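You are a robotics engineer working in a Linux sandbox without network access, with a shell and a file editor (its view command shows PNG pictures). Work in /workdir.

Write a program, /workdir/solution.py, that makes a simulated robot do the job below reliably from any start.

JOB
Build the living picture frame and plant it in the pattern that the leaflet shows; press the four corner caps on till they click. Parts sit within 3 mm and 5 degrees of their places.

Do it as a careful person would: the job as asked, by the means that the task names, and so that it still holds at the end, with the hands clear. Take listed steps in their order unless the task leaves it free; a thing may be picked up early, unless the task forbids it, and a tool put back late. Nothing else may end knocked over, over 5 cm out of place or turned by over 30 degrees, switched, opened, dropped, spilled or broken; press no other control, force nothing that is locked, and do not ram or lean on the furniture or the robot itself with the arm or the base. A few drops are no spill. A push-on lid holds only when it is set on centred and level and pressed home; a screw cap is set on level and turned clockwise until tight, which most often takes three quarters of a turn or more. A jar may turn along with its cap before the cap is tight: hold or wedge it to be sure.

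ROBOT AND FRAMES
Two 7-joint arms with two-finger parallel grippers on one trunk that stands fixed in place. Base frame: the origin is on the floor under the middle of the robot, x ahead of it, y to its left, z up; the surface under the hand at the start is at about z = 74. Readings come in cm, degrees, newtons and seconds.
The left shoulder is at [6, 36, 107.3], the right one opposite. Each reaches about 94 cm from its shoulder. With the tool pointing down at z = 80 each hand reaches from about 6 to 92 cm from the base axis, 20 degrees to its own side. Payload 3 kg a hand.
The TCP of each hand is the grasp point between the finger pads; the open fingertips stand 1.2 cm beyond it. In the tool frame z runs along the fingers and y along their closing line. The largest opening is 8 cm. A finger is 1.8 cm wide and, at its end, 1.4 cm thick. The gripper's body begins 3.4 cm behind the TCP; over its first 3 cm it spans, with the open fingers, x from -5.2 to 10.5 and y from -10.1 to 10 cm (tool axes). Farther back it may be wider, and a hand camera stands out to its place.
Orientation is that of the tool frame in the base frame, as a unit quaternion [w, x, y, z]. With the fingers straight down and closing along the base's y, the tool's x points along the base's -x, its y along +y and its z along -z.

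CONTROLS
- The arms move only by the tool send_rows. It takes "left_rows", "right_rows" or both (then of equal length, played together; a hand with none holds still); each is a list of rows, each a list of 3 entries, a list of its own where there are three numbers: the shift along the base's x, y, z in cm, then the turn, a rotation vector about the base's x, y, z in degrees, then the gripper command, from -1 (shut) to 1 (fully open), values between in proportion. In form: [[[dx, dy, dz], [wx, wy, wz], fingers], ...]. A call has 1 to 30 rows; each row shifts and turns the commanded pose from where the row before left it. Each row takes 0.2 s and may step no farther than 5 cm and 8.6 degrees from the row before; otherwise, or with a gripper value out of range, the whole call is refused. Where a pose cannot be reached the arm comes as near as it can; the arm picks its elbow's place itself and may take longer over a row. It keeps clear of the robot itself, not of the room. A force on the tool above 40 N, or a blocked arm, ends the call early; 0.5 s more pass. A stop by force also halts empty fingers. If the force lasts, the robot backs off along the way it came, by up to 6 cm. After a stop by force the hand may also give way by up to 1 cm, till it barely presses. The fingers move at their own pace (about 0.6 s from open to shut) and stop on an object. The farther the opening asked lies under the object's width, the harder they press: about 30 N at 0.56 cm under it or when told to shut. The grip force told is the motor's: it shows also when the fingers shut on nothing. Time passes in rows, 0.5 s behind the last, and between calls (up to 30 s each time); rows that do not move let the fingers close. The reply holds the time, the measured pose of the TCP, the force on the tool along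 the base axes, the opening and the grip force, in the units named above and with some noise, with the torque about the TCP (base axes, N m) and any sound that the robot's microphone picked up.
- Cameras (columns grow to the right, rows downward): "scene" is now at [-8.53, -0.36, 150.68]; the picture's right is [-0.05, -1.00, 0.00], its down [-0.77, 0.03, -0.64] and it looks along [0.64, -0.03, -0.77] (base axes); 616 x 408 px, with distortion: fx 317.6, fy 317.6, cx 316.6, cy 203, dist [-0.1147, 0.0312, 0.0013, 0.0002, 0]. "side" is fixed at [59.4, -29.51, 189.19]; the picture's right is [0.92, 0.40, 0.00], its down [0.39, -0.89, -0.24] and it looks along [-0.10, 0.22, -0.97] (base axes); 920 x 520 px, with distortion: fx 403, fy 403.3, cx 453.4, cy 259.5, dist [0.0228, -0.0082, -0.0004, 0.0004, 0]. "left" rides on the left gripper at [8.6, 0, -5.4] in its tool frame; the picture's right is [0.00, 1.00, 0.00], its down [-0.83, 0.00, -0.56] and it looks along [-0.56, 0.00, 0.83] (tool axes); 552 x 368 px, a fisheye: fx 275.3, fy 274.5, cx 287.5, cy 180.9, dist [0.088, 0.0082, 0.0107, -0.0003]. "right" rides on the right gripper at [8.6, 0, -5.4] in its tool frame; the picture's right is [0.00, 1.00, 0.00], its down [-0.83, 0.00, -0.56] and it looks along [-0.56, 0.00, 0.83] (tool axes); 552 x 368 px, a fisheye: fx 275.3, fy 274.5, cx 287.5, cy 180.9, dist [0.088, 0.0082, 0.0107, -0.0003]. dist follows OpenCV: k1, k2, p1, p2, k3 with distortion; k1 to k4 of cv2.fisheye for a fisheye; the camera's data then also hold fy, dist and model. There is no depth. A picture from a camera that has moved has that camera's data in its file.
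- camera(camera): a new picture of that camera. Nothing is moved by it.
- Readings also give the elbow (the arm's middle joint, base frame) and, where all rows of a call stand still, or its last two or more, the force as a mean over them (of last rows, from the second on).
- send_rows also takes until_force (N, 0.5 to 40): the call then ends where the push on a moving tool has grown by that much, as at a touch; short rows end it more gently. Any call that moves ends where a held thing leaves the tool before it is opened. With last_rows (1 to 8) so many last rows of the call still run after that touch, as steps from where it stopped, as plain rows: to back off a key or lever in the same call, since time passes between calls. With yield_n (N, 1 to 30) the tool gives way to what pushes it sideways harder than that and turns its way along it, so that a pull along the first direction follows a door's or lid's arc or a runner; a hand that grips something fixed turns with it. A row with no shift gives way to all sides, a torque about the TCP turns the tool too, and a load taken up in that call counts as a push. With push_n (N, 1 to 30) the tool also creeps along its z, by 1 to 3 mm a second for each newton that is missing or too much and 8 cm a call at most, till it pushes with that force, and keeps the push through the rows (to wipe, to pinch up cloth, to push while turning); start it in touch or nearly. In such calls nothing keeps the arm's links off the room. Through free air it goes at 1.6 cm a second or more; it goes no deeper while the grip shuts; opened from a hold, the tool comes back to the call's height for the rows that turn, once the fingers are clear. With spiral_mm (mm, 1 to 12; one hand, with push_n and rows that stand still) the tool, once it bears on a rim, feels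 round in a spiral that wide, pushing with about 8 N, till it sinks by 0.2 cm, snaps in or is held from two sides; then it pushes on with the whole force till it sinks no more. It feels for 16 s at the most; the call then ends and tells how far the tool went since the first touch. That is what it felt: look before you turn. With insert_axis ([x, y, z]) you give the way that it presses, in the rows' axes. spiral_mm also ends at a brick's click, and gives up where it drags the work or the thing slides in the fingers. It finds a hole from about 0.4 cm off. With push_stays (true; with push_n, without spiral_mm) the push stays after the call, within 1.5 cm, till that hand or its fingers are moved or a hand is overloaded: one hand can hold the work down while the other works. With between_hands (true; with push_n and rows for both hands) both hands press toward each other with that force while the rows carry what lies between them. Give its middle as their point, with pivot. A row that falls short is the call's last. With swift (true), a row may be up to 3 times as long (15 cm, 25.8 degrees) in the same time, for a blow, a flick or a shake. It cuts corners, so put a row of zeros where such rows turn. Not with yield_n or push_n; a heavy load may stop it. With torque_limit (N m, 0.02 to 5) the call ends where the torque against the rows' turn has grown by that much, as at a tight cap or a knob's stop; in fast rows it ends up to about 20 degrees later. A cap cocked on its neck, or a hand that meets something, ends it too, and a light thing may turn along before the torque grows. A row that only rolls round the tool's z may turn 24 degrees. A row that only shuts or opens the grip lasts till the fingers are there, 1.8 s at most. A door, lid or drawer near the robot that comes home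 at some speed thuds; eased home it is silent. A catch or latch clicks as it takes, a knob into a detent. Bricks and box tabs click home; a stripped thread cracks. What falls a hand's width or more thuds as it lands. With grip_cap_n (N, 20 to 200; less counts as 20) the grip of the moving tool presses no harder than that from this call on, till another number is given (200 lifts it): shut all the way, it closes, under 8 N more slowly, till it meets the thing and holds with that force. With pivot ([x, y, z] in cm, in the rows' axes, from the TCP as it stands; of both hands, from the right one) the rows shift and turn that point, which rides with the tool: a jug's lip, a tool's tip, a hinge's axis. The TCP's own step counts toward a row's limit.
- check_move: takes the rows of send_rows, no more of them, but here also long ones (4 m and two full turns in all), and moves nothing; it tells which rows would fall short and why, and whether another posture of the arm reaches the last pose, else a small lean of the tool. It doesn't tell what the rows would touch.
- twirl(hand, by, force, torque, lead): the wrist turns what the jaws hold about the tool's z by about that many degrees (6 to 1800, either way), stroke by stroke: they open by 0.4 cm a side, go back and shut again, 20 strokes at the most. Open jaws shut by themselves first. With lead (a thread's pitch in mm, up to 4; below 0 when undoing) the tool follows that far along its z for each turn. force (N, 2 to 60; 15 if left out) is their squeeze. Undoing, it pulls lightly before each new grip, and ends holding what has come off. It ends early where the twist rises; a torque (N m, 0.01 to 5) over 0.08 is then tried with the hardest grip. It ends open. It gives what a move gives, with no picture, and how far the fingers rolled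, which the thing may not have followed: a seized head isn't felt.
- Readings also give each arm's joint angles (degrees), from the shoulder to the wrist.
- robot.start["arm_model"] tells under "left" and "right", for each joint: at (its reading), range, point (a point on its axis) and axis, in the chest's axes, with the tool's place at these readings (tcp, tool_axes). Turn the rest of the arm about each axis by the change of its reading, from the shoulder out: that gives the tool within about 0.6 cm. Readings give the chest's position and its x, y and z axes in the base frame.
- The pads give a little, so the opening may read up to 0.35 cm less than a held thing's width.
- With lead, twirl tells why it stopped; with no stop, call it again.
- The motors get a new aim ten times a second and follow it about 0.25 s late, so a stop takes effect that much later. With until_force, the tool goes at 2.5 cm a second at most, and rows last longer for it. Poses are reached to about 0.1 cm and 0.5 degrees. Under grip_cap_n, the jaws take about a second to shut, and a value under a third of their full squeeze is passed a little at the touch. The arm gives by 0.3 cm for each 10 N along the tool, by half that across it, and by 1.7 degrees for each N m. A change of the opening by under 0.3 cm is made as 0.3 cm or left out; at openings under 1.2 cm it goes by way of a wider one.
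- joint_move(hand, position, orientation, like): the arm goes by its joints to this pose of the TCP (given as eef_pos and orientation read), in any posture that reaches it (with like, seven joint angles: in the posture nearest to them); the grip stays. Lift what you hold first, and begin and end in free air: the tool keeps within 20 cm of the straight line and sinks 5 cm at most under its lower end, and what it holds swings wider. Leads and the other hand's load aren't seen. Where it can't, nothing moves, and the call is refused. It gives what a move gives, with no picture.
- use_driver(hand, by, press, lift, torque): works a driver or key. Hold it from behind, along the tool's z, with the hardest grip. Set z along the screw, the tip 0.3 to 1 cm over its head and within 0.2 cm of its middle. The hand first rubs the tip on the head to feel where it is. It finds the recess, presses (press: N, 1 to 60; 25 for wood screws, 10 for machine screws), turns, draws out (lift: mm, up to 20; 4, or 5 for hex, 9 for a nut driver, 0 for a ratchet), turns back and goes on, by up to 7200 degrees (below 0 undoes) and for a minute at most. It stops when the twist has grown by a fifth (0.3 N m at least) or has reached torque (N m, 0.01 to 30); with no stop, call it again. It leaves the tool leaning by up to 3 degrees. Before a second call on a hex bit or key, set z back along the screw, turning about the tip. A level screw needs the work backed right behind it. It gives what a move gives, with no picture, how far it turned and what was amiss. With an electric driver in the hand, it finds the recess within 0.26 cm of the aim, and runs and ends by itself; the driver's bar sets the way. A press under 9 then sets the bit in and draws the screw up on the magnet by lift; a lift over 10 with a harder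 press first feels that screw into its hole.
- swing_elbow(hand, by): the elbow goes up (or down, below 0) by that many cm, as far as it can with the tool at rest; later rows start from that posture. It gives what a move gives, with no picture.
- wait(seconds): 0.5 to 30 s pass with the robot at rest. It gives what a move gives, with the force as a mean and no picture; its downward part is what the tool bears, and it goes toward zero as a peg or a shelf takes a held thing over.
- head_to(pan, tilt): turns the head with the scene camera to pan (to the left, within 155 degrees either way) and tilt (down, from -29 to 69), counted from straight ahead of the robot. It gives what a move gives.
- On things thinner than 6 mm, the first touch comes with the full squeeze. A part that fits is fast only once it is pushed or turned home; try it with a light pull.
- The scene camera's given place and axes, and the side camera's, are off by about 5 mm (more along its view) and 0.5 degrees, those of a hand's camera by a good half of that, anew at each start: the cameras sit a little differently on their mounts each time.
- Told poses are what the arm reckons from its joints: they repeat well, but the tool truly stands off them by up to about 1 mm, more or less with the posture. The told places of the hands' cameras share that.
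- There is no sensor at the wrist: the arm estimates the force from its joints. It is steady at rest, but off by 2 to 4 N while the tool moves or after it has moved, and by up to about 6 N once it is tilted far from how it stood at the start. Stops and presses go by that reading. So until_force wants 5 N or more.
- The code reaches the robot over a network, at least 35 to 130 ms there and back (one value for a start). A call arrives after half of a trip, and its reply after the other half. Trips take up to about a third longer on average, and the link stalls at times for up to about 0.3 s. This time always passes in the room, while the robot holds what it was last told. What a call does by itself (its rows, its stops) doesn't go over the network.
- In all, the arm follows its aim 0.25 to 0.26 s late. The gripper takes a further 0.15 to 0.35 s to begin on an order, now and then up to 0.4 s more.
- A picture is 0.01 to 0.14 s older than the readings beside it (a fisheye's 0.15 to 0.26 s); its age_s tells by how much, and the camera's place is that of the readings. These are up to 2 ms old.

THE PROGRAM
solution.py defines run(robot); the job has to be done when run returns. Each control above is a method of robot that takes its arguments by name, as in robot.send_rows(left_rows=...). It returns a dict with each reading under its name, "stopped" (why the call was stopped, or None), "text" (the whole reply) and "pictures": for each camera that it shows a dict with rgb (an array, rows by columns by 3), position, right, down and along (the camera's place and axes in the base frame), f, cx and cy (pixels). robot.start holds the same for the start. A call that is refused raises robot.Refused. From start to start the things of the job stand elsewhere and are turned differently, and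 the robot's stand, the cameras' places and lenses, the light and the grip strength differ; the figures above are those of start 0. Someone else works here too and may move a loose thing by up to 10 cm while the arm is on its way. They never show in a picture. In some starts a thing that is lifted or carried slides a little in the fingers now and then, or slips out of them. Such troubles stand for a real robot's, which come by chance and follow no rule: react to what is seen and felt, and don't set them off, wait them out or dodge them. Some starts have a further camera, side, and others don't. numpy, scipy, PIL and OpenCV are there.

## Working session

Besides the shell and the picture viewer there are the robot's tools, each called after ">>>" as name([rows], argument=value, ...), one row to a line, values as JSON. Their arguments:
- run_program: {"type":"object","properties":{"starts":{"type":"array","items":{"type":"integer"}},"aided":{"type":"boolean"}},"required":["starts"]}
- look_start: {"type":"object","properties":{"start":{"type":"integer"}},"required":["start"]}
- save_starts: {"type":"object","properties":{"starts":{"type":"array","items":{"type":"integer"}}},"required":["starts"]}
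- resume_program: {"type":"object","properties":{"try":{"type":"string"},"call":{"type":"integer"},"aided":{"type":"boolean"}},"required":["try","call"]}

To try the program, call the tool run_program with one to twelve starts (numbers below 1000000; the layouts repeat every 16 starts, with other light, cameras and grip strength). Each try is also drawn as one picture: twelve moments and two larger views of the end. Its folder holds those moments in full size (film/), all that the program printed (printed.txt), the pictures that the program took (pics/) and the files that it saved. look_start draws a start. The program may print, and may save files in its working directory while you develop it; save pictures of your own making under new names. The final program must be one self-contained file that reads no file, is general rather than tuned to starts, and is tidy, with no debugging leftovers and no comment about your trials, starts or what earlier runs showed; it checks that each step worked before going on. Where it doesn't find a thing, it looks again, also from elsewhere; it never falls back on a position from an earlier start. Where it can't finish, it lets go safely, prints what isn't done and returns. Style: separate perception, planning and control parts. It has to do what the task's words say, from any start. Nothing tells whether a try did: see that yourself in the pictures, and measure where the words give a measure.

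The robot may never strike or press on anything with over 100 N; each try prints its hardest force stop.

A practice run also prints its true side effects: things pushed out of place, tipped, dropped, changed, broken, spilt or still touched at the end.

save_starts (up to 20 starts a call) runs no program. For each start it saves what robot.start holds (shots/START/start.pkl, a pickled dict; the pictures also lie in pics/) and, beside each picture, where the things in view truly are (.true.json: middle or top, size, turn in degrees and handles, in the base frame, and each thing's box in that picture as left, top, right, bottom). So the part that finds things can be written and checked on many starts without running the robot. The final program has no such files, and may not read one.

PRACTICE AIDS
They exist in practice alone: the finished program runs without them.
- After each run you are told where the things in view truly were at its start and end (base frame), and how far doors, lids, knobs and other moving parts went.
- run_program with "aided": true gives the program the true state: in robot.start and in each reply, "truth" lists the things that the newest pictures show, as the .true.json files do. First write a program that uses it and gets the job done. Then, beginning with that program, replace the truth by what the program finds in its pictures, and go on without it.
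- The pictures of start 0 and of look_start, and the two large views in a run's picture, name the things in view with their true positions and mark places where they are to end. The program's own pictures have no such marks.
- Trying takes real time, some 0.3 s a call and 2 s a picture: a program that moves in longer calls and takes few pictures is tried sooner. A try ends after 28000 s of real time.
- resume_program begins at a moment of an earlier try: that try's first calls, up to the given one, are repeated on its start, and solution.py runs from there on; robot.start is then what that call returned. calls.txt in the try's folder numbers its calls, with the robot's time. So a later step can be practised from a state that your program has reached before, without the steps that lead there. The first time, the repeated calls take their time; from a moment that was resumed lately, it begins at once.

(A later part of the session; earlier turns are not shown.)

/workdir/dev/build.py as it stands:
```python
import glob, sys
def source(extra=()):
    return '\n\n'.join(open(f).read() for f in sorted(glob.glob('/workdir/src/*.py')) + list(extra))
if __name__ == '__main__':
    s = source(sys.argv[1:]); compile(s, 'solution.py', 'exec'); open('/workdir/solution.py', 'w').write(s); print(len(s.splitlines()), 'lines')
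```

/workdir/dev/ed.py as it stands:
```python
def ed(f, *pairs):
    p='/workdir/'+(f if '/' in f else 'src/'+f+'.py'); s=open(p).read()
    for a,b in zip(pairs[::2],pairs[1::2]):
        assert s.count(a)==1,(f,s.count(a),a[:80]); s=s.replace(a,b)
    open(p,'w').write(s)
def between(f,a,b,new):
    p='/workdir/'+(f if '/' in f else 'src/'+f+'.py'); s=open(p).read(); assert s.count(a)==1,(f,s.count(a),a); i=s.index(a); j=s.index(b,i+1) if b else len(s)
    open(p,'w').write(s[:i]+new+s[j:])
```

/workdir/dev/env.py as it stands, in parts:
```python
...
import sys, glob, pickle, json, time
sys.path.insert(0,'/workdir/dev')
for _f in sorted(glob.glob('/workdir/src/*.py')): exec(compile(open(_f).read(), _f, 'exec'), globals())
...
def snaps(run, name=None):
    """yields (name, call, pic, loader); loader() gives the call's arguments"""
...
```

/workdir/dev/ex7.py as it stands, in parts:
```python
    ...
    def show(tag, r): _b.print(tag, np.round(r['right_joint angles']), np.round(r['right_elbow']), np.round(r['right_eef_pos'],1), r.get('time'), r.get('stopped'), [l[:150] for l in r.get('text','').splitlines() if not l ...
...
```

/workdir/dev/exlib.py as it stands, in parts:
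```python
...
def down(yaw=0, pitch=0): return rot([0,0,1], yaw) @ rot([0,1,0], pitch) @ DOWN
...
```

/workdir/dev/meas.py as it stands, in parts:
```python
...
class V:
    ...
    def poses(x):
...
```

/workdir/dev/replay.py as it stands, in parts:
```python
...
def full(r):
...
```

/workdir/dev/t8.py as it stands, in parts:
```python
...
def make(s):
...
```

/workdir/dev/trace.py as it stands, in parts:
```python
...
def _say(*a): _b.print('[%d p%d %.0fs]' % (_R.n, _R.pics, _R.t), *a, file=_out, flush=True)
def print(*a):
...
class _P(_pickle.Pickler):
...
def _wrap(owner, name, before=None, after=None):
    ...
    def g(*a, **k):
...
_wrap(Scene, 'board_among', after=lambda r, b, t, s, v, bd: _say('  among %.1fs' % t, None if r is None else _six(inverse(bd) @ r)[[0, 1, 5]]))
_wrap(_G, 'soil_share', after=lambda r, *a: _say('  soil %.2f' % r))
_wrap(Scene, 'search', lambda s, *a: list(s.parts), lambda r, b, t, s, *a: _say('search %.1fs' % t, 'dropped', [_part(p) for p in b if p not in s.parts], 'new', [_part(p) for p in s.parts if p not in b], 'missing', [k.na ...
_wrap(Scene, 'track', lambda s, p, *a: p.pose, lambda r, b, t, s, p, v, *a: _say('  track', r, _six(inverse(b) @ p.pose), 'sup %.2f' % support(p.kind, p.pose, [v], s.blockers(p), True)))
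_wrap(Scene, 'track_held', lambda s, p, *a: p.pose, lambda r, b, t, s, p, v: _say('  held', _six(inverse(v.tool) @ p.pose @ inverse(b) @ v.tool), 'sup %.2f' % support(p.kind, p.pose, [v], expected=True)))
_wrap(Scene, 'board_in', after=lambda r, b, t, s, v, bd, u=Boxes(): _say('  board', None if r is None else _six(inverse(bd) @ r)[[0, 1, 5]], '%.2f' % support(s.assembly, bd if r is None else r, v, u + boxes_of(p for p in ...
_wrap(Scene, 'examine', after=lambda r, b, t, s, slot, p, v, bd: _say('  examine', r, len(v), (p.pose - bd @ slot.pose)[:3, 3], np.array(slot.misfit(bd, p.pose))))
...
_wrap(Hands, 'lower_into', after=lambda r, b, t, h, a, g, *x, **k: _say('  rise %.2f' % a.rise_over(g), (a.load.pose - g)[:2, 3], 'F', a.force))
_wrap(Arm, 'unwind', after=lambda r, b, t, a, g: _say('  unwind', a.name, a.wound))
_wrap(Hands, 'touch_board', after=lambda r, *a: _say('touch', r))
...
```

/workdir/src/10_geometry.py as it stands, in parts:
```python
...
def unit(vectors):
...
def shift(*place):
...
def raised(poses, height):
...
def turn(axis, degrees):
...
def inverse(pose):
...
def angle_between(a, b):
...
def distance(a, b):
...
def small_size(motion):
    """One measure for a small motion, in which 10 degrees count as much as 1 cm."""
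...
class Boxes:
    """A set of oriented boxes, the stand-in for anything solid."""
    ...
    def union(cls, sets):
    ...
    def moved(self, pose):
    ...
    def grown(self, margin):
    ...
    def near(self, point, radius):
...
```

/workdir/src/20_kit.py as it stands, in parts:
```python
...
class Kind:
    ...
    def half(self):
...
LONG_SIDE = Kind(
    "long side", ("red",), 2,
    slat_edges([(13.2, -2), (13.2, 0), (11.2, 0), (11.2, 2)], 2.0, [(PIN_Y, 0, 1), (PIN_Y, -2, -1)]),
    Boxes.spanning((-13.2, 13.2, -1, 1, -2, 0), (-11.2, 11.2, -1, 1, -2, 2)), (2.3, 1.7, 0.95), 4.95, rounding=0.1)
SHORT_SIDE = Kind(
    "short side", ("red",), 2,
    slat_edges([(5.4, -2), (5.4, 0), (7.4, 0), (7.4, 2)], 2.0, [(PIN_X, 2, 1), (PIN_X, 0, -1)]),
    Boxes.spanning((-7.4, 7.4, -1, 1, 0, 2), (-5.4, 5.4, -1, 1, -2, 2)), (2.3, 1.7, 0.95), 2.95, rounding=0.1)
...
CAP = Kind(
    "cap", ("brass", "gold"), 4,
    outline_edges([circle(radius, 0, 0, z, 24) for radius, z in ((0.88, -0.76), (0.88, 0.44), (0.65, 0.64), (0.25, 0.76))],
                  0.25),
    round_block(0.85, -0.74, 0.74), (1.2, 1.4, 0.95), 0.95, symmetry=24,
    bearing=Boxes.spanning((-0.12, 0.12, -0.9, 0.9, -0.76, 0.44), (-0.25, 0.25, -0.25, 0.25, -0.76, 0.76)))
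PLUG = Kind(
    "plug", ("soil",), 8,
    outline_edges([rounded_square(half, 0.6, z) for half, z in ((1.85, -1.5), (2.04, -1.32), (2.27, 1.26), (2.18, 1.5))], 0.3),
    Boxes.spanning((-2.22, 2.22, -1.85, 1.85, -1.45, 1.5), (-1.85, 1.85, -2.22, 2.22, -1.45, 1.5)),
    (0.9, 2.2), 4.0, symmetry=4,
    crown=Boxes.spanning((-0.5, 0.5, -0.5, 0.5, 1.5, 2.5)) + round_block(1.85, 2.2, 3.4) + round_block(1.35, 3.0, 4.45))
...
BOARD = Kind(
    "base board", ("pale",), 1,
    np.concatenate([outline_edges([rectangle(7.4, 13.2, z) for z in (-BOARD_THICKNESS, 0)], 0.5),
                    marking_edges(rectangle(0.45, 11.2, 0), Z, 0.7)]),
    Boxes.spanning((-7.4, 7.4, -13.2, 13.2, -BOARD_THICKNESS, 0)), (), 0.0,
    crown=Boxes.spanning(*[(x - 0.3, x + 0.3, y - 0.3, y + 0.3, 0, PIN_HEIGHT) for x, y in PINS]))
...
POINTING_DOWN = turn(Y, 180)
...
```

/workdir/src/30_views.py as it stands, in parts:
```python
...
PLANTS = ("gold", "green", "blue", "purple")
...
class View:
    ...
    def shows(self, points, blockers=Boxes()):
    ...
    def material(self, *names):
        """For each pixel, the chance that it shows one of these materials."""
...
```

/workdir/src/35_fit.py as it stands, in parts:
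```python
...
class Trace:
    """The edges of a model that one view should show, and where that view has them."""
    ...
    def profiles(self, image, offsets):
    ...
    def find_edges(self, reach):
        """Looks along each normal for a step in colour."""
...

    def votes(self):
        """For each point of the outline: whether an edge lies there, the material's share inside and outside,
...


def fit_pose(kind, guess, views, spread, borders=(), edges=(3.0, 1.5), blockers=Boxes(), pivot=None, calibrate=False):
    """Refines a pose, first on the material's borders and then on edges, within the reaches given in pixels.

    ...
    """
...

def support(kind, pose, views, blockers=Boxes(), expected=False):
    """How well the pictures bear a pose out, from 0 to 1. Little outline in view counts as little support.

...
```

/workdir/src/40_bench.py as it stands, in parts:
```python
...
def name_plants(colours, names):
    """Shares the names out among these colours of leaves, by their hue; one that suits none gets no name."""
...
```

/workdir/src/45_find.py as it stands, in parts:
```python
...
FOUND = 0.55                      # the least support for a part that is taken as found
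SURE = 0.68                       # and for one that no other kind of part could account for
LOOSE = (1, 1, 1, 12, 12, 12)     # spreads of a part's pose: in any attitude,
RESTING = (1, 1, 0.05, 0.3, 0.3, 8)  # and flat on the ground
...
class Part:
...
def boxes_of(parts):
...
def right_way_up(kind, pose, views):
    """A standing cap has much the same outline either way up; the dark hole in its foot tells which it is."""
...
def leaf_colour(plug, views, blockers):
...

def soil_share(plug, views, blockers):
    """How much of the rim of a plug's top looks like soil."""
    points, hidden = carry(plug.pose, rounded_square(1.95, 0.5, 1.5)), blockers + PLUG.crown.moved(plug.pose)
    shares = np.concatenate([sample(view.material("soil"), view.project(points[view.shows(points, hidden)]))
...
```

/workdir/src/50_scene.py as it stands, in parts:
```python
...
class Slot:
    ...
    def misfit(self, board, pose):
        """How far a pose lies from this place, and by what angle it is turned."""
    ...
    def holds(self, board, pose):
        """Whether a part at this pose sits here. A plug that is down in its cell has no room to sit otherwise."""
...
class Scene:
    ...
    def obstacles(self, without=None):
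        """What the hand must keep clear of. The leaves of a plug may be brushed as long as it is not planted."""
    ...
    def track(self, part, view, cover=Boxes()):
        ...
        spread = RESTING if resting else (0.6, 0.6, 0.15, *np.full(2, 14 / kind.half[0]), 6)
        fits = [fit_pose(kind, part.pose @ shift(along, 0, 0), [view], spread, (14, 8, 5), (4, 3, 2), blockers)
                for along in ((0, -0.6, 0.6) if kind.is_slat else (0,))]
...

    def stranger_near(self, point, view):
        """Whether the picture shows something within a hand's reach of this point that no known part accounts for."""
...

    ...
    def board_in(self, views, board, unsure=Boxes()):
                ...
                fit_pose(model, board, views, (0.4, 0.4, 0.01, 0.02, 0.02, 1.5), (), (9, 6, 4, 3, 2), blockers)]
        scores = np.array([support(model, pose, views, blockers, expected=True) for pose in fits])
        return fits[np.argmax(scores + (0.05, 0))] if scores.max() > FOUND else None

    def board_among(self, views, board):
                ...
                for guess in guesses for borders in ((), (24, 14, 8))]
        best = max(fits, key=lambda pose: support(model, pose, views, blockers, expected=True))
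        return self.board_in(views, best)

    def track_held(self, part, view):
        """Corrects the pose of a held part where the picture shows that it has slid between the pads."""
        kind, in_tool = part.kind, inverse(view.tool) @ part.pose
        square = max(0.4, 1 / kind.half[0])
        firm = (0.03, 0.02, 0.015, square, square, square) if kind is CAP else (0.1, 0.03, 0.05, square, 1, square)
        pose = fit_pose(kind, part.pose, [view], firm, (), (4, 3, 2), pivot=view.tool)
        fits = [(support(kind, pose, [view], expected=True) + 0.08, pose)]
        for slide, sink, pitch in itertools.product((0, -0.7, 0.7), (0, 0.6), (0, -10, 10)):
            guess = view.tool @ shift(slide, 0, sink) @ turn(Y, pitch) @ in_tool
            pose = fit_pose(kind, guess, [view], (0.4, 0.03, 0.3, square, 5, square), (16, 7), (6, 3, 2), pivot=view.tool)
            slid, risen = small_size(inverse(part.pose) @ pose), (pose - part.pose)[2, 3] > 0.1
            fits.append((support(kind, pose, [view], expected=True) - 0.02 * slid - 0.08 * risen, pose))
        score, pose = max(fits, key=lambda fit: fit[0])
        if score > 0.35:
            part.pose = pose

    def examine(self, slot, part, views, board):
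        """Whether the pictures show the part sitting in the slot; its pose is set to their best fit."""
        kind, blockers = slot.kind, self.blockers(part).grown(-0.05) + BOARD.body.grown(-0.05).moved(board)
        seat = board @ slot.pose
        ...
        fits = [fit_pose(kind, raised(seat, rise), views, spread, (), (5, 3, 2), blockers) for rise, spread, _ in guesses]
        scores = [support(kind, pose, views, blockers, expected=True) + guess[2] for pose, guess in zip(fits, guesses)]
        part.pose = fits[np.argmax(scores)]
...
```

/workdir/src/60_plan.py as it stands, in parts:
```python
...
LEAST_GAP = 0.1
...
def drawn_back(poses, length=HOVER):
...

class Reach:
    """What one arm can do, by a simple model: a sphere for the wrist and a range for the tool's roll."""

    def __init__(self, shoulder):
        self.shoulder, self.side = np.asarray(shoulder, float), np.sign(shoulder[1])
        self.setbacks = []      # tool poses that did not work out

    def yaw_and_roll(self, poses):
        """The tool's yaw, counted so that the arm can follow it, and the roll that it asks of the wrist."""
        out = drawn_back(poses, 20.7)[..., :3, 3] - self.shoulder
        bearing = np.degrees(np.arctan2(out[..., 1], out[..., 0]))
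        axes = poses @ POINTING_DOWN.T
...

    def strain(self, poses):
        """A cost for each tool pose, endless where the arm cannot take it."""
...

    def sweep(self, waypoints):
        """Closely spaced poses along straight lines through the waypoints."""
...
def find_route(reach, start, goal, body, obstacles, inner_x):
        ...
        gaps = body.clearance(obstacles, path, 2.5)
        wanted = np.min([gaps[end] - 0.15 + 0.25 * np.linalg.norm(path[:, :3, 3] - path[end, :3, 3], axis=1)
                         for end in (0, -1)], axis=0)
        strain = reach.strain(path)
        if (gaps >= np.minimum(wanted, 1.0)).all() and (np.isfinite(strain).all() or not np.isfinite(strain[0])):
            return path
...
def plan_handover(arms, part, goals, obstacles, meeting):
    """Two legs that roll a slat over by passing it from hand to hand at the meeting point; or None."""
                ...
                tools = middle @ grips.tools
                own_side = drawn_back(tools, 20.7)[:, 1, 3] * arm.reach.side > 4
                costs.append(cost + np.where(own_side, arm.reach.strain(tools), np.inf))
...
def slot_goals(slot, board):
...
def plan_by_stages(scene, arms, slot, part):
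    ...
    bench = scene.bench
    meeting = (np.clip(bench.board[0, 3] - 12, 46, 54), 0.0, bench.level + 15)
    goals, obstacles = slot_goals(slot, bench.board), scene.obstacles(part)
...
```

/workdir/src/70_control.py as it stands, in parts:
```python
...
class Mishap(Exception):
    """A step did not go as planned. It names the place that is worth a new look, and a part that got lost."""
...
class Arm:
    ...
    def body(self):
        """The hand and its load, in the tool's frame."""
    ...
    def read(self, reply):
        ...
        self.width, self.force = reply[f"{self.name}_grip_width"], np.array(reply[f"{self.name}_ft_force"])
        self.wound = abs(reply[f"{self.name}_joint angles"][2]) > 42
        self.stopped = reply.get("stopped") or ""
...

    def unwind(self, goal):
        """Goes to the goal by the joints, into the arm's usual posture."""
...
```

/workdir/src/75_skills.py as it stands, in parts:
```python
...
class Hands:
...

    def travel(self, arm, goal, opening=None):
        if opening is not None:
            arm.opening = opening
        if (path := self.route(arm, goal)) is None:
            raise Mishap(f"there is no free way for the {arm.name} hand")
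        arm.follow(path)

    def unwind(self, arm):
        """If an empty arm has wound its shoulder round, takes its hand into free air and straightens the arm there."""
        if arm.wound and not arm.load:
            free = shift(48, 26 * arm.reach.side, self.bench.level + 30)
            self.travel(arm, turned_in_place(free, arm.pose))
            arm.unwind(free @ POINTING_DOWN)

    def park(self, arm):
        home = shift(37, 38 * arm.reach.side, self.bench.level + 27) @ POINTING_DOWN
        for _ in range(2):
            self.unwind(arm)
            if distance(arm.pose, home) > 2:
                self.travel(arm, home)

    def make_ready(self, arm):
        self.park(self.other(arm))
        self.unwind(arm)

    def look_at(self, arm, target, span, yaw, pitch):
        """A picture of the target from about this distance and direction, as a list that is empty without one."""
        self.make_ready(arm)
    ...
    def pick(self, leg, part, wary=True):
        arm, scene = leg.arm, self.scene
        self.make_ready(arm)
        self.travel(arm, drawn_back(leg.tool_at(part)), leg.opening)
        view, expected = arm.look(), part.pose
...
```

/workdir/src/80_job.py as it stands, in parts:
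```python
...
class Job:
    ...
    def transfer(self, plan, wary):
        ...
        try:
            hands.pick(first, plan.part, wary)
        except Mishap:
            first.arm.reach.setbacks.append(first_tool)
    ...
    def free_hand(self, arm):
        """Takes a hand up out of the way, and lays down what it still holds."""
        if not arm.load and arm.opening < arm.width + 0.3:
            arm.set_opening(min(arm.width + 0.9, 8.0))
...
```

View /tmp/a.png

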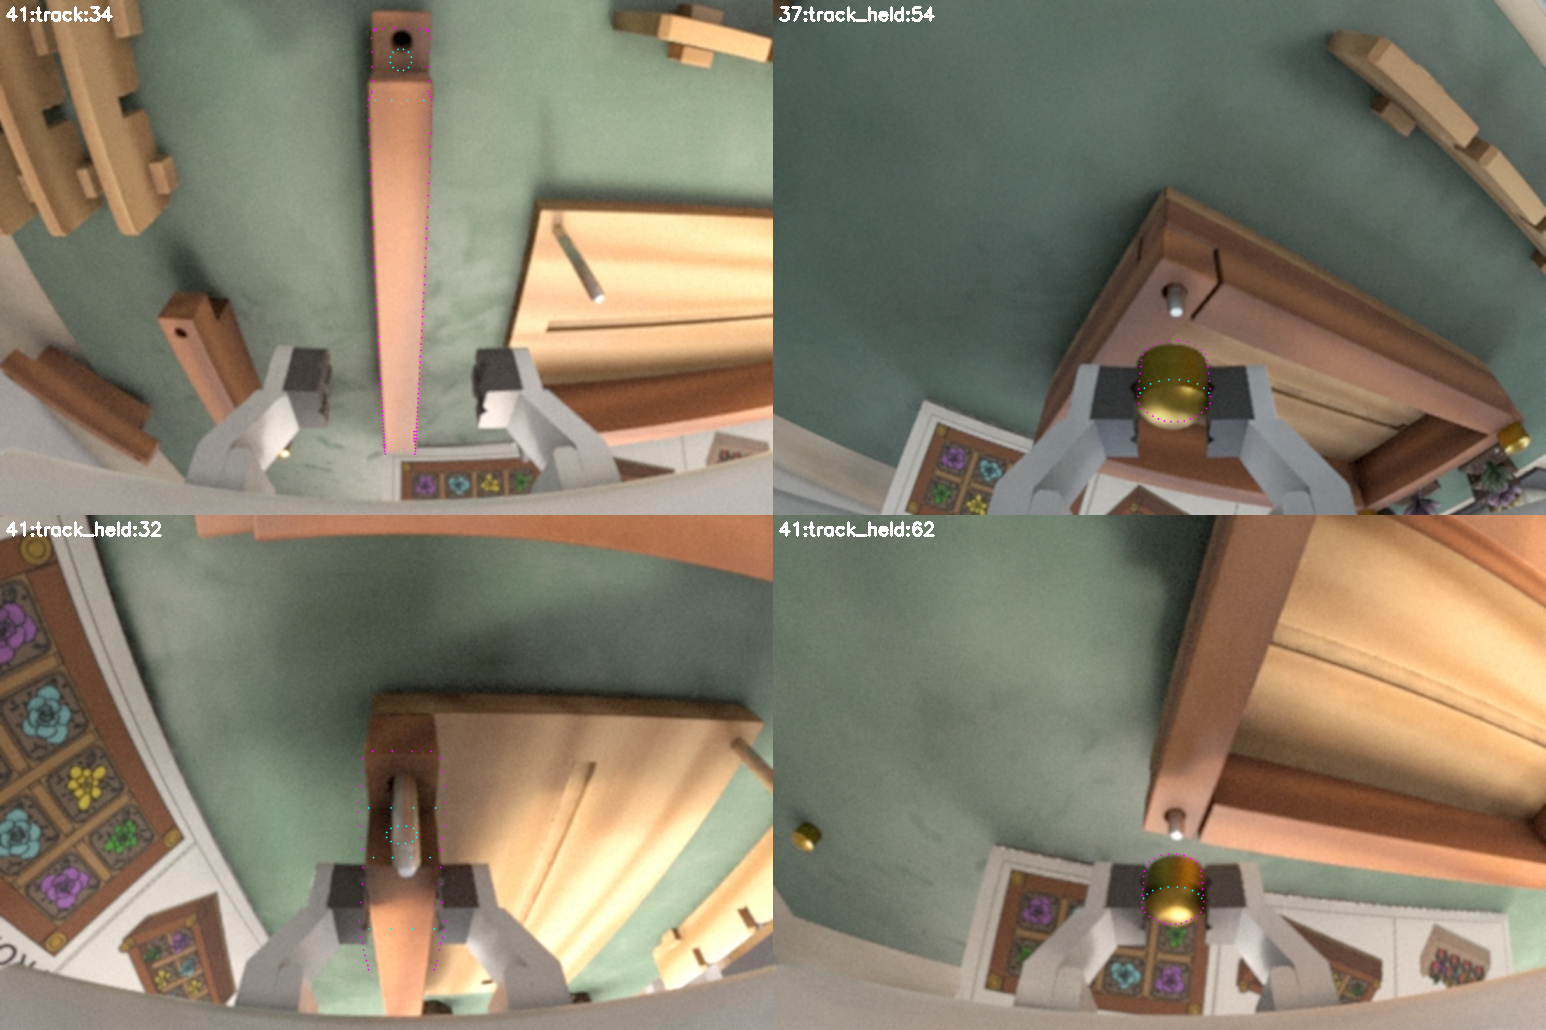

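```bash
cd /workdir && cat > /tmp/e.py <<'EOF'
import sys; sys.path.insert(0,'/workdir/dev')
from ed import *
between('35_fit','    def votes(self):','def fit_pose','''    def matches(self, tolerance):
        """For each point, whether an edge lies within about so many pixels of it."""
        self.find_edges(2.5)
        return self.weights / self.trust * np.exp(-0.5 * (self.offsets / tolerance) ** 2)

    def votes(self):
        """For each point of the outline: whether an edge lies there, the material's share inside and outside,
        and whether the point belongs to an end of the part."""
        shares = self.profiles(self.view.material(*self.kind.materials), np.array([-3.0, 3.0]))
        return np.c_[self.matches(1.2), shares, self.crosswise][self.outline]


''')
between('35_fit','def support(',None,'''def support(kind, pose, views, blockers=Boxes()):
    """How well outline and colour bear a part out, from 0 to 1. Little outline in view counts as little support.

    A slat's long edges fit anywhere along it, so its ends have to fit as well.
    """
    edge, inside, outside, ends = np.concatenate([Trace(kind, pose, view, blockers).votes() for view in views]).T
    votes, count = edge * (0.7 + 0.3 * inside), max(len(edge), 15)
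    by_edges = votes.sum() / count
    if kind.is_slat and ends.sum() > 5:
        by_edges = min(by_edges, 0.4 * by_edges + 0.6 * votes @ ends / ends.sum() + 0.1)
    by_colour = (edge * np.maximum(inside, 0.3) + inside * (1 - outside)).sum() / (2 * count)
    return float(by_edges + by_colour) / 2


def agreement(kind, pose, views, blockers):
    """For a part that is expected there: the share of its edges, along and across it, that the pictures show."""
    traces = [Trace(kind, pose, view, blockers) for view in views]
    found, crosswise = np.concatenate([np.c_[trace.matches(2.0), trace.crosswise] for trace in traces]).T
    share = found.sum() / max(len(found), 15)
    groups = [group for group in (found[crosswise > 0], found[crosswise == 0]) if len(group) > 5]
    return float(min([share] + [(share + group.mean()) / 2 + 0.05 for group in groups]))
''')
ed('45_find','''LOOSE = (1''','''THERE = 0.62                      # the least agreement for one that is expected
LOOSE = (1''')
between('50_scene','        fits = [fit_pose(kind, part.pose @ shift(along, 0, 0)','    def stranger_near','''        fits = [fit_pose(kind, part.pose, [view], spread, (), (4, 3, 2), blockers)]
        fits += [fit_pose(kind, part.pose @ shift(along, 0, 0), [view], spread, (14, 8, 5), (4, 3, 2), blockers)
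                 for along in ((0, -0.6, 0.6) if kind.is_slat else (0,))]
        scores = [agreement(kind, pose, [view], blockers) - 0.08 * distance(pose, part.pose) for pose in fits]
        if max(scores) < THERE:
            return False
        part.pose = right_way_up(kind, fits[np.argmax(scores)], [view])
        return True

''')
ed('50_scene','''np.array([support(model, pose, views, blockers, expected=True) for pose in fits])
        return fits[np.argmax(scores + (0.05, 0))] if scores.max() > FOUND else None''','''np.array([agreement(model, pose, views, blockers) for pose in fits])
        return fits[np.argmax(scores + (0.1, 0))] if scores.max() > THERE else None''',
'support(model, pose, views, blockers, expected=True))\n','agreement(model, pose, views, blockers))\n')
between('50_scene','        kind, in_tool = part.kind','    def examine','''        kind, in_tool = part.kind, inverse(view.tool) @ part.pose
        blockers = self.blockers(part).grown(-0.05).near(part.place, 15)
        square, give = max(0.4, 1 / kind.half[0]), 0.3 if kind is CAP else 1.0
        firm = (0.1 * give, 0.03, 0.05 * give, square, max(square, 1), square)
        pose = fit_pose(kind, part.pose, [view], firm, (), (4, 3, 2), blockers, view.tool)
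        fits = [(agreement(kind, pose, [view], blockers) + 0.1, pose)]
        for slide, sink, pitch in itertools.product((0, -0.7, 0.7), (0, 0.6), (0, -10, 10)):
            guess = view.tool @ shift(slide * give, 0, sink) @ turn(Y, pitch) @ in_tool
            spread = (0.4 * give, 0.03, 0.3, square, 5, square)
            pose = fit_pose(kind, guess, [view], spread, (16, 7), (6, 3, 2), blockers, view.tool)
            slid, risen = small_size(inverse(part.pose) @ pose), (pose - part.pose)[2, 3] > 0.1
            fits.append((agreement(kind, pose, [view], blockers) - 0.02 * slid - 0.08 * risen, pose))
        score, pose = max(fits, key=lambda fit: fit[0])
        if score > 0.5:
            part.pose = pose

''')
ed('50_scene','support(kind, pose, views, blockers, expected=True) + guess[2]','agreement(kind, pose, views, blockers) + guess[2]')
ed('dev/trace.py',"support(p.kind, p.pose, [v], s.blockers(p), True)","agreement(p.kind, p.pose, [v], s.blockers(p))",
"support(p.kind, p.pose, [v], expected=True)","agreement(p.kind, p.pose, [v], s.blockers(p).grown(-.05))",
"support(s.assembly, bd if r is None else r, v, u + boxes_of(p for p in s.parts if p in s.loose or not p.kind.is_slat).grown(.25), True)","agreement(s.assembly, bd if r is None else r, v, u + boxes_of(p for p in s.parts if p in s.loose or not p.kind.is_slat).grown(.25))")
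EOF
python3 /tmp/e.py && cd dev && cat > h5.py <<'EOF'
from env import *
def detail(sc,slot,part,views,board):
    kind, blockers = slot.kind, sc.blockers(part).grown(-0.05) + BOARD.body.grown(-0.05).moved(board)
    seat = board @ slot.pose
    spread = (0.3, 0.3, 0.3, *np.full(3, max(1.5, 8 / kind.half[0])))
    guesses = [(0.0, (0.12, 0.12, 0.03, 0.5, 0.5, 2), 0.12)] + [(rise, spread, 0.0) for rise in slot.catches]
    fits = [fit_pose(kind, raised(seat, rise), views, spread, (), (5, 3, 2), blockers) for rise, spread, _ in guesses]
    s=np.array([agreement(kind,f,views,blockers) for f in fits]); k=np.argmax(s+[g[2] for g in guesses])
    ins=np.concatenate([Trace(kind,fits[0],v,blockers).votes() for v in views])
    ex=''
    if kind is PLUG: ex=f'{name_plants([leaf_colour(Part(PLUG,seat),views,Boxes())],PLANTS)}{slot.plant} soil {soil_share(Part(PLUG,fits[k]),views,blockers):.2f}'
    return s,k,np.array(slot.misfit(board,fits[k])),ins[:,1].mean() if len(ins) else 0,len(ins),ex
for run in sys.argv[1:]:
    for n,c,p,ld in snaps(run,'examine'):
        sc,slot,part,views,board=ld()
        if len(views)>1: continue
        s,k,m,i,cnt,ex=detail(sc,slot,part,views,board); print('FULL',run[-2:],p,slot.kind.name[:7],s,k,m,'in %.2f'%i,cnt,ex)
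        sc.seat(slot,part)
        for o in sc.open_slots:
            if o.kind is slot.kind and views[0].shows((board@o.pose)[None,:3,3])[0]:
                s,k,m,i,cnt,ex=detail(sc,o,Part(o.kind,board@o.pose,o.plant),views,board); print('EMPTY',run[-2:],p,slot.kind.name[:7],s,k,m,'in %.2f'%i,cnt,ex); break
EOF
(python3 h5.py 020_start37 020_start41 020_start46 > /tmp/o1 & python3 h5.py 020_start38 020_start45 020_start47 > /tmp/o2; wait); cat /tmp/o1 /tmp/o2 > /tmp/o; grep -v plug /tmp/o | grep FULL | sort -k6 -t' ' | awk '{print}' | sed 's/FULL //' | sort -t'[' -k2 | head -8;  grep -v plug /tmp/o | grep EMPTY | sort -t'[' -k2 -r | head -8; grep plug /tmp/o | grep FULL | cut -c6-
```

```text
47 43 cap [0.46 0.47 0.46 0.52] 0 [0.08 0.01] in 0.01 36 
45 37 short s [0.51 0.6  0.65 0.58] 2 [0.5  1.08] in 0.71 78 
37 42 cap [0.63 0.65 0.59 0.64] 0 [0.09 0.01] in 0.01 36 
41 33 long si [0.78 0.79 0.85 0.83] 0 [0.03 0.24] in 0.57 136 
37 62 short d [0.9  0.95 0.91 0.89] 0 [0.03 0.29] in 0.78 66 
45 55 long di [0.91 0.94 0.94 0.83] 0 [0.05 0.21] in 0.97 144 
41 40 long si [0.92 0.94 0.92 0.9 ] 0 [0.02 0.08] in 0.85 84 
37 58 long di [0.93 0.94 0.93 0.8 ] 0 [0.02 0.24] in 0.93 142 
EMPTY 47 43 cap [0.61 0.38 0.45 0.51] 0 [0.02 0.  ] in 0.01 17 
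EMPTY 37 42 cap [0.51 0.6  0.61 0.64] 3 [ 0.84 10.13] in 0.00 16 
EMPTY 45 25 long si [0.35 0.36 0.38 0.38] 0 [0.19 1.34] in 0.01 112 
EMPTY 38 25 long si [0.34 0.34 0.35 0.27] 0 [0.22 1.21] in 0.01 113 
EMPTY 46 25 long si [0.33 0.36 0.36 0.37] 0 [0.19 1.39] in 0.01 107 
EMPTY 37 25 long si [0.31 0.34 0.36 0.36] 0 [0.19 1.52] in 0.01 108 
EMPTY 41 44 short s [0.29 0.3  0.55 0.57] 3 [0.89 0.68] in 0.14 35 
EMPTY 47 25 long si [0.28 0.31 0.37 0.38] 0 [0.21 1.45] in 0.01 111 
37 73 plug [0.83 0.67 0.74] 0 [0.15 0.14] in 0.77 22 ['purple']purple soil 0.98
37 77 plug [0.87 0.58 0.69] 0 [0.16 0.14] in 0.92 17 ['blue']blue soil 0.99
37 80 plug [0.77 0.62 0.63] 0 [0.14 0.12] in 0.82 18 ['gold']gold soil 0.99
37 84 plug [0.84 0.64 0.69] 0 [0.13 0.12] in 0.80 18 ['green']green soil 0.96
37 87 plug [0.85 0.66 0.74] 0 [0.03 0.16] in 0.79 21 ['green']green soil 0.98
37 92 plug [0.86 0.67 0.73] 0 [0.12 0.09] in 0.78 18 ['gold']gold soil 0.87
37 95 plug [0.83 0.53 0.68] 0 [0.1  0.26] in 0.90 18 ['blue']blue soil 0.99
37 98 plug [0.85 0.58 0.68] 0 [0.13 0.1 ] in 0.76 18 ['purple']purple soil 0.85
41 98 plug [0.75 0.76 0.78] 0 [0.15 0.23] in 0.74 18 ['purple']purple soil 0.91
41 103 plug [0.86 0.65 0.7 ] 0 [0.13 0.21] in 0.84 16 ['blue']blue soil 0.75
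41 106 plug [0.88 0.69 0.71] 0 [0.07 0.08] in 0.85 14 ['gold']gold soil 0.76
41 117 plug [0.94 0.02 0.  ] 0 [0.03 0.15] in 0.00 0 ['']green soil 0.02
41 127 plug [0.94 0.03 0.  ] 0 [0.03 0.2 ] in 0.00 0 ['']green soil 0.01
41 137 plug [0.95 0.01 0.  ] 0 [0.03 0.09] in 0.00 0 ['']green soil 0.01
41 144 plug [0.94 0.75 0.8 ] 0 [0.03 0.11] in 0.92 18 ['green']green soil 0.75
41 147 plug [0.87 0.68 0.76] 0 [0.08 0.21] in 0.94 18 ['green']green soil 0.74
41 150 plug [0.9  0.65 0.7 ] 0 [0.17 0.23] in 0.87 16 ['gold']gold soil 0.84
41 153 plug [0.95 0.65 0.75] 0 [0.05 0.12] in 0.91 14 ['blue']blue soil 0.81
41 156 plug [0.86 0.66 0.63] 0 [0.14 0.15] in 0.92 18 ['purple']purple soil 0.93
38 64 plug [0.92 0.71 0.72] 0 [0.12 0.16] in 0.77 18 ['purple']purple soil 0.92
38 72 plug [0.9  0.54 0.71] 0 [0.13 0.25] in 0.80 17 ['blue']blue soil 0.90
38 75 plug [0.85 0.61 0.74] 0 [0.15 0.12] in 0.90 16 ['gold']gold soil 0.75
38 78 plug [0.88 0.6  0.66] 0 [0.13 0.11] in 0.86 16 ['green']green soil 0.99
38 81 plug [0.93 0.69 0.69] 0 [0.02 0.13] in 0.82 17 ['green']green soil 0.75
38 84 plug [0.81 0.74 0.74] 0 [0.04 0.24] in 0.90 14 ['gold']gold soil 0.72
38 87 plug [0.78 0.59 0.68] 0 [0.03 0.16] in 0.96 14 ['blue']blue soil 0.95
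38 90 plug [0.85 0.57 0.72] 0 [0.15 0.19] in 0.76 18 ['purple']purple soil 0.99
45 70 plug [0.83 0.62 0.75] 0 [0.17 0.12] in 0.96 16 ['purple']purple soil 0.91
45 73 plug [0.8  0.48 0.69] 0 [0.2  0.17] in 0.87 15 ['blue']blue soil 0.97
45 76 plug [0.9  0.62 0.7 ] 0 [0.19 0.29] in 0.88 15 ['gold']gold soil 0.99
45 79 plug [0.89 0.63 0.77] 0 [0.18 0.53] in 0.77 16 ['green']green soil 0.89
45 82 plug [0.83 0.62 0.67] 0 [0.04 0.13] in 0.92 16 ['green']green soil 0.99
45 85 plug [0.87 0.6  0.74] 0 [0.11 0.24] in 0.75 16 ['gold']gold soil 0.75
45 88 plug [0.85 0.75 0.72] 0 [0.15 0.14] in 0.82 16 ['blue']blue soil 0.99
45 91 plug [0.85 0.61 0.68] 0 [0.1  0.09] in 0.85 16 ['purple']purple soil 0.99
47 74 plug [0.91 0.61 0.67] 0 [0.08 0.16] in 0.83 19 ['purple']purple soil 0.99
47 77 plug [0.9  0.66 0.75] 0 [0.07 0.12] in 0.84 19 ['blue']blue soil 0.99
47 85 plug [0.85 0.8  0.86] 0 [0.06 0.29] in 0.99 37 ['gold']gold soil 0.96
47 88 plug [0.88 0.64 0.68] 0 [0.07 0.21] in 0.77 15 ['green']green soil 0.75
47 91 plug [0.84 0.77 0.74] 0 [0.03 0.11] in 0.79 20 ['green']green soil 0.78
47 94 plug [0.88 0.66 0.72] 0 [0.11 0.1 ] in 0.77 17 ['gold']gold soil 0.94
47 97 plug [0.76 0.6  0.66] 0 [0.13 0.8 ] in 0.88 17 ['blue']blue soil 0.86
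47 100 plug [0.79 0.66 0.66] 0 [0.02 0.11] in 0.86 14 ['purple']purple soil 0.54
```

```bash
cd /workdir && cat > /tmp/e.py <<'EOF'
import sys; sys.path.insert(0,'/workdir/dev')
from ed import *
between('45_find','\n\ndef soil_share',None,'')
open('/workdir/src/35_fit.py','a').write('''

def filling(kind, pose, views, blockers):
    """How much of what lies just inside a part's outline looks like its material."""
    inside = np.concatenate([Trace(kind, pose, view, blockers).votes()[:, 1] for view in views])
    return float(inside.sum() / max(len(inside), 5))
''')
between('50_scene','        if kind is PLUG:\n            leaves',None,'''        plant = name_plants([leaf_colour(Part(PLUG, seat), views, Boxes())], PLANTS)[0] if kind is PLUG else ""
        there = max(scores) > THERE and filling(kind, part.pose, views, blockers) > 0.3
        return there and plant == slot.plant and slot.holds(board, part.pose)
''')
ed('dev/trace.py',"_wrap(_G, 'soil_share', after=lambda r, *a: _say('  soil %.2f' % r))\n","")
between('60_plan','class Reach:','    def yaw_and_roll','''class Reach:
    """What one arm can do, by a simple model in which its elbow stands over the line from shoulder to wrist."""
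    UPPER_ARM, FOREARM, WRIST_OFFSET, HAND = 32.7, 39.3, 8.8, 20.7

    def __init__(self, shoulder):
        self.shoulder, self.side = np.asarray(shoulder, float), np.sign(shoulder[1])
        self.setbacks = []      # tool poses that did not work out

''')
ed('60_plan','''        out = drawn_back(poses, 20.7)[..., :3, 3] - self.shoulder
        bearing''','''        out = drawn_back(poses, self.HAND)[..., :3, 3] - self.shoulder
        bearing''','drawn_back(tools, 20.7)','drawn_back(tools, Reach.HAND)')
between('60_plan','    def strain(','    def sweep','''    def posture(self, poses):
        """How far the wrist is from the shoulder, how steeply the upper arm rises, and how far the wrist bends down."""
        out, axis = drawn_back(poses, self.HAND)[..., :3, 3] - self.shoulder, poses[..., :3, 2]
        wrist = out - self.WRIST_OFFSET * unit(out - axis * (out * axis).sum(-1, keepdims=True))
        stretch, slope = np.linalg.norm(wrist, axis=-1), 90 - angle_between(wrist, Z)
        at_shoulder, at_wrist = (np.degrees(np.arccos(np.clip((a * a + stretch ** 2 - b * b) / (2 * a * stretch), -1, 1)))
                                 for a, b in itertools.permutations((self.UPPER_ARM, self.FOREARM)))
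        dip = np.degrees(np.arctan2(-axis[..., 2], (axis * unit(wrist * (1, 1, 0))).sum(-1)))
        return stretch, slope + at_shoulder, dip + slope - at_wrist - 12

    def strain(self, poses):
        """A cost for each tool pose, endless where the arm cannot take it or its elbow would swing out behind."""
        stretch, rise, bend = self.posture(poses)
        roll, tilt = self.yaw_and_roll(poses)[1], angle_between(poses[..., :3, 2], -Z)
        twist = np.abs(roll + 45 * self.side)
        excesses = ((stretch - np.clip(stretch, 28, 65)) / 3.5, roll / 140, tilt / 25, np.maximum(twist - 120, 0) / 20,
                    np.maximum(rise - 88, 0) / 6, np.minimum(bend - 8, 0) / 12)
        cost = np.square(excesses).sum(0)
        for setback in self.setbacks:
            cost += 2 * np.exp(-np.square((poses - setback)[..., :3, :] / (0.4, 0.4, 0.4, 2.0)).sum((-2, -1)))
        possible = (stretch > 23.5) & (stretch < 70.8) & (twist < 152) & (tilt < 56) & (rise < 104) & (bend > -25)
        return np.where(possible, cost, np.inf)

''')
between('60_plan','        wanted = np.min([gaps[end]','        strain = reach.strain(path)','''        wanted = np.ones(len(path))     # the gap, which may be less near either end and straight over it
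        for end in (0, -1):
            away = path[:, :3, 3] - path[end, :3, 3]
            wanted = np.min([wanted, gaps[end] - 0.15 + np.linalg.norm(away, axis=1) / 4,
                             LEAST_GAP + np.linalg.norm(away[:, :2], axis=1) / 4], axis=0)
''')
ed('60_plan','(gaps >= np.minimum(wanted, 1.0)).all()','(gaps >= wanted).all()')
ed('70_control','''self.wound = abs(reply[f"{self.name}_joint angles"][2]) > 42''','''self.winding = abs(reply[f"{self.name}_joint angles"][2])''',
'''    def unwind(self, goal):''','''    def raise_elbow(self):
        with suppress(self.robot.Refused):
            self.read(self.robot.swing_elbow(hand=self.name, by=20))

    def unwind(self, goal):''')
between('75_skills','    def travel(','    def make_ready','''    def travel(self, arm, goal, opening=None):
        if opening is not None:
            arm.opening = opening
        if (path := self.route(arm, goal)) is None:
            raise Mishap(f"there is no free way for the {arm.name} hand")
        if arm.winding > 22:
            arm.raise_elbow()
        arm.follow(path)

    def unwind(self, arm):
        """If an empty arm has wound its shoulder round, takes its hand into free air and straightens the arm there."""
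        if arm.winding > 22:
            arm.raise_elbow()
        if arm.winding > 45 and not arm.load:
            free = shift(52, self.bench.site[1, 3] + 24 * arm.reach.side, self.bench.level + 25) @ POINTING_DOWN
            with suppress(Mishap):
                self.travel(arm, free)
            if arm.winding > 45 and arm.pose[2, 3] > self.bench.level + 17:
                arm.unwind(free)

    def park(self, arm):
        home = shift(50, self.bench.site[1, 3] + 42 * arm.reach.side, self.bench.level + 22) @ POINTING_DOWN
        if distance(arm.pose, home) > 2:
            self.unwind(arm)
            self.travel(arm, home)

''')
ed('75_skills','''        arm, scene = leg.arm, self.scene
        self.make_ready(arm)
''','''        arm, scene = leg.arm, self.scene
''')
ed('80_job','''        try:
            hands.pick(''','''        hands.make_ready(first.arm)
        try:
            hands.pick(''','arm.opening < arm.width + 0.3:','arm.opening < min(arm.width + 0.3, 8.0):')
ed('dev/trace.py',"_say('  unwind', a.name, a.wound))","_say('  unwind', a.name, a.winding))\n_wrap(Arm, 'raise_elbow', lambda a: a.winding, lambda r, b, t, a: _say('  elbow', a.name, b, a.winding))")
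EOF
python3 /tmp/e.py && cd dev && (python3 t8.py q 0 1 2 3 4 5 6 7 > /tmp/o1 & python3 t8.py q 8 9 10 11 12 13 14 15 > /tmp/o2; wait); cat /tmp/o1 /tmp/o2 | cut -c1-200
```

```text
0 moves 20 26.6s
1 moves 20 20.7s
2 moves 20 24.3s
3 short side at x 0.0, y -12.3 r c14.4 o6.2 k0 g[2.8, 1.2, 0.0] yaw 2>-0 tilt 0>45 l c0.0 o4.2 k0 g[-3.7, 0.0, 0.9] yaw -188>-0 tilt 90>10 1.4s
3 moves 20 20.7s
4 moves 20 28.6s
5 moves 20 19.5s
6 cap at x 6.4, y 12.2 l c5.0 o4.0 k0 g[-0.0, 0.0, 0.8] yaw -60>-15 tilt 0>0 6.6s
6 moves 20 27.8s
7 moves 20 19.8s
8 moves 20 26.9s
9 cap at x 6.4, y 12.2 r c8.4 o4.0 k0 g[0.0, 0.0, 1.0] yaw 0>30 tilt 30>30 1.1s
9 cap at x -6.4, y 12.2 r c7.5 o4.0 k0 g[0.0, 0.0, 1.0] yaw 0>30 tilt 30>30 0.5s
9 stage cap[ 64.  -16.5] r c10.3 o4.0 k0 g[0.2, 0.0, 1.7] yaw -0>75 tilt 25>25 5.4s
9 blue plug at x -2.9, y -2.9 l c5.3 o6.7 k0 g[1.0, -0.0, 1.8] yaw 27>0 tilt 30>30 0.1s
9 moves 21 17.8s
10 moves 20 20.6s
11 moves 20 24.4s
12 moves 20 22.4s
13 cap at x -6.4, y 12.2 r c5.3 o4.0 k0 g[-0.2, -0.1, 1.0] yaw 30>45 tilt 20>20 1.9s
13 moves 20 22.6s
14 short side at x 0.0, y -12.3 r c14.1 o6.2 k0 g[2.8, 1.2, 0.0] yaw 9>-0 tilt 0>45 l c0.0 o4.2 k0 g[-3.7, 0.0, 0.9] yaw -181>-0 tilt 90>10 1.3s
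14 stage cap[ 59.  -16.5] r c2.0 o4.0 k0 g[0.0, 0.9, 0.3] yaw 90>30 tilt 0>0 10.1s
14 stage cap[ 59.  -16.5] r c9.0 o4.0 k0 g[0.0, 0.9, 0.2] yaw 30>-90 tilt 10>50 3.8s
14 moves 22 28.4s
15 short side at x 0.0, y -12.3 r c6.6 o5.0 k20 g[-1.4, 0.0, 0.9] yaw -94>0 tilt 20>0 0.3s
15 gold plug at x 2.9, y -2.9 l c5.6 o6.7 k0 g[1.0, -0.0, 1.8] yaw -21>-0 tilt 30>30 0.2s
15 purple plug at x -2.9, y -8.7 l c5.4 o6.7 k0 g[-0.0, -1.0, 1.8] yaw 43>0 tilt 30>30 0.1s
15 moves 20 14.2s
```

```bash
cd /workdir/dev && cat > k5.py <<'EOF'
from t8 import *
for s in (3,14):
    sc=make(s); part=[p for p in sc.parts if p.kind is SHORT_SIDE and p.tilt>45][0]
    for sl in sc.steps[0]: sc.seat(sl,[p for p in sc.loose if p.kind is LONG_SIDE][0])
    slot=sc.steps[1][1]; goals=slot_goals(slot,sc.bench.board); ob=sc.obstacles(part)
    for dx,z in ((-12,15),(-12,20),(-6,20),(0,20),(-6,26)):
        meeting=(sc.bench.board[0,3]+dx,0,76.1+z); t=time.time()
        legs=plan_handover(arms,part,goals,ob,meeting)
        if not legs: print(s,meeting,None); continue
        o=[]
        for l in legs:
            T=legs[0].goal@l.grasp; r=l.arm.reach
            o.append(f'{l.arm.name[0]} z{T[:3,2].round(1)} yaw {r.yaw_and_roll(T)[0]:.0f} post {np.array(r.posture(T)).round()} back {np.array(r.posture(drawn_back(T))).round()} c{r.strain(T):.1f}')
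        print(s,meeting,'%.1f'%legs[0].cost,*o,'%.1fs'%(time.time()-t))
EOF
python3 k5.py
```

```text
3 (np.float64(45.0), 0, 91.1) 14.6 r z[ 0.   0.7 -0.7] yaw -0 post [34. 68. -8.] back [31. 79.  4.] c5.1 l z[-0.2 -0.7 -0.7] yaw -184 post [42. 59. 17.] back [41. 66. 29.] c4.7 1.3s
3 (np.float64(45.0), 0, 96.1) 13.2 r z[ 0.   0.7 -0.7] yaw -0 post [33. 76. -1.] back [31. 87. 12.] c3.8 l z[-0.2 -0.7 -0.7] yaw -184 post [42. 66. 23.] back [42. 72. 36.] c4.7 2.1s
3 (np.float64(51.0), 0, 96.1) 12.7 r z[ 0.   0.7 -0.7] yaw -0 post [37. 71.  5.] back [36. 80. 16.] c3.4 l z[-0.2 -0.7 -0.7] yaw -184 post [47. 59. 30.] back [47. 65. 41.] c4.7 2.1s
3 (np.float64(57.0), 0, 96.1) 12.7 r z[ 0.   0.7 -0.7] yaw -0 post [43. 64. 11.] back [41. 72. 21.] c3.3 l z[-0.2 -0.7 -0.7] yaw -184 post [53. 52. 37.] back [53. 56. 47.] c4.7 2.1s
3 (np.float64(51.0), 0, 102.1) 12.5 r z[-0.7  0.  -0.7] yaw 90 post [ 63.  45. 108.] back [ 69.  36. 121.] c3.4 l z[ 0.7 -0.  -0.7] yaw -90 post [36. 78.  1.] back [34. 89. 11.] c3.7 2.1s
14 (np.float64(55.0), 0, 91.1) 14.0 r z[ 0.   0.7 -0.7] yaw -0 post [42. 58.  4.] back [40. 67. 13.] c3.4 l z[-0.2 -0.7 -0.7] yaw -184 post [51. 48. 29.] back [51. 54. 40.] c4.7 1.3s
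14 (np.float64(55.0), 0, 96.1) 13.9 r z[ 0.   0.7 -0.7] yaw -0 post [42. 65. 10.] back [41. 73. 21.] c3.3 l z[-0.2 -0.7 -0.7] yaw -184 post [51. 53. 35.] back [51. 58. 46.] c4.7 1.5s
14 (np.float64(61.0), 0, 96.1) 13.9 r z[ 0.   0.7 -0.7] yaw -0 post [48. 58. 17.] back [47. 65. 26.] c3.3 l z[-0.2 -0.7 -0.7] yaw -184 post [57. 45. 43.] back [57. 49. 52.] c4.8 1.6s
14 (np.float64(67.0), 0, 96.1) 13.9 r z[-0.5  0.5 -0.7] yaw 45 post [66. 32. 87.] back [69. 29. 99.] c3.3 l z[ 0.4 -0.6 -0.7] yaw -139 post [52. 49. -1.] back [48. 59.  2.] c4.7 1.3s
14 (np.float64(61.0), 0, 102.1) 13.6 r z[-0.5  0.5 -0.7] yaw 45 post [61. 47. 85.] back [64. 45. 96.] c3.3 l z[ 0.4 -0.6 -0.7] yaw -139 post [47. 62.  0.] back [44. 73.  6.] c4.5 1.6s
```

```bash
cd /workdir && cat dev/replay.py; python3 - <<'EOF'
import sys; sys.path.insert(0,'/workdir/dev')
from ed import *
ed('60_plan','(np.clip(bench.board[0, 3] - 12, 46, 54), 0.0, bench.level + 15)','(np.clip(bench.board[0, 3] - 8, 50, 57), 0.0, bench.level + 20)')
EOF
python3 dev/build.py dev/trace.py; timeout 300 python3 dev/replay.py 020_start38; tail -5 /tmp/replay/trace.txt | cut -c1-200
```

```text
# usage: replay.py RUN  -- runs the present solution.py against a logged run (smoke test); output in /tmp/replay
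import sys, os, runpy, numpy as np, cv2
sys.path.insert(0,'/workdir/dev')
from env import read_log
L=read_log('/workdir/runs/'+sys.argv[1])
def full(r):
    for p in (r.get('pictures') or {}).values():
        if p.get('file') and os.path.exists(p['file']): p['rgb']=cv2.imread(p['file'])[:,:,::-1]
    return r
class R:
    class Refused(Exception): pass
    start=full(L[0][2]); n=0
    def __getattr__(s,name):
        def call(**kw):
            R.n+=1
            if R.n>=len(L) or L[R.n][0]!=name: raise SystemExit(f'diverged at {R.n} of {len(L)}: {name}')
            return full(dict(L[R.n][2]))
        return call
os.makedirs('/tmp/replay',exist_ok=True); os.chdir('/tmp/replay')
runpy.run_path('/workdir/solution.py')['run'](R())
2423 lines
Stopped, because the right arm did not get through: it fell short. Not in place: any of the parts.
[2 p0 6s] Stopped, because the right arm did not get through: it fell short. Not in place: any of the parts.
[2 p0 6s] END cpu 1 MB 141diverged at 3 of 621: send_rows
```

```bash
cd /workdir && cat > dev/lint.py <<'EOF'
"""rough static check of the sources: undefined names, unknown attributes, unused things, long lines"""
import ast,symtable,builtins,glob,re,sys,numpy as np,cv2,collections,itertools
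from scipy.spatial.transform import Rotation
src='\n'.join(open(f).read() for f in sorted(glob.glob('/workdir/src/*.py'))); tree=ast.parse(src); top=symtable.symtable(src,'s','exec')
G={s.get_name() for s in top.get_symbols() if s.is_assigned() or s.is_imported() or s.is_namespace()}
def walk(t):
    for s in t.get_symbols():
        if s.is_global() and s.is_referenced() and s.get_name() not in G and not hasattr(builtins,s.get_name()): print('undefined',s.get_name(),'in',t.get_name())
    for c in t.get_children(): walk(c)
walk(top)
defs={n.name for n in ast.walk(tree) if isinstance(n,(ast.FunctionDef,ast.ClassDef))}|{n.attr for n in ast.walk(tree) if isinstance(n,ast.Attribute) and isinstance(n.ctx,ast.Store)}
for c in ast.walk(tree):
    if isinstance(c,ast.ClassDef): defs|={n.id for b in c.body if isinstance(b,(ast.Assign,ast.AnnAssign)) for n in ast.walk(b) if isinstance(n,ast.Name) and isinstance(n.ctx,ast.Store)}
lib=set().union(*map(dir,(np,np.ndarray,np.linalg,np.random,np.random.Generator,np.minimum,cv2,Rotation,list,dict,str,set,collections.Counter,itertools)))|{'start','Refused','send_rows','camera','wait','head_to','joint_move','swing_elbow'}
print('unknown attrs',{n.attr for n in ast.walk(tree) if isinstance(n,ast.Attribute)}-defs-lib)
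used={n.attr for n in ast.walk(tree) if isinstance(n,ast.Attribute) and isinstance(n.ctx,ast.Load)}|{n.id for n in ast.walk(tree) if isinstance(n,ast.Name) and isinstance(n.ctx,ast.Load)}
print('unused',{d for d in (defs|G)-used if not d.startswith('__') and d!='run'})
for f in ast.walk(tree):
    if isinstance(f,ast.FunctionDef):
        loads={n.id for n in ast.walk(f) if isinstance(n,ast.Name) and isinstance(n.ctx,ast.Load)}
        u=({n.id for n in ast.walk(f) if isinstance(n,ast.Name) and isinstance(n.ctx,ast.Store)}|{a.arg for a in f.args.args})-loads-{'_','self'}
        if u: print('unused local',f.name,u)
if len(sys.argv)>1:
    for l in src.splitlines():
        if len(l)>120: print(len(l),l.strip()[:70])
EOF
python3 dev/lint.py
```

```text
unknown attrs set()
unused set()
unused local seat_divider {'slot'}
unused local seat_cap {'slot'}
unused local lower_plug {'slot'}
```

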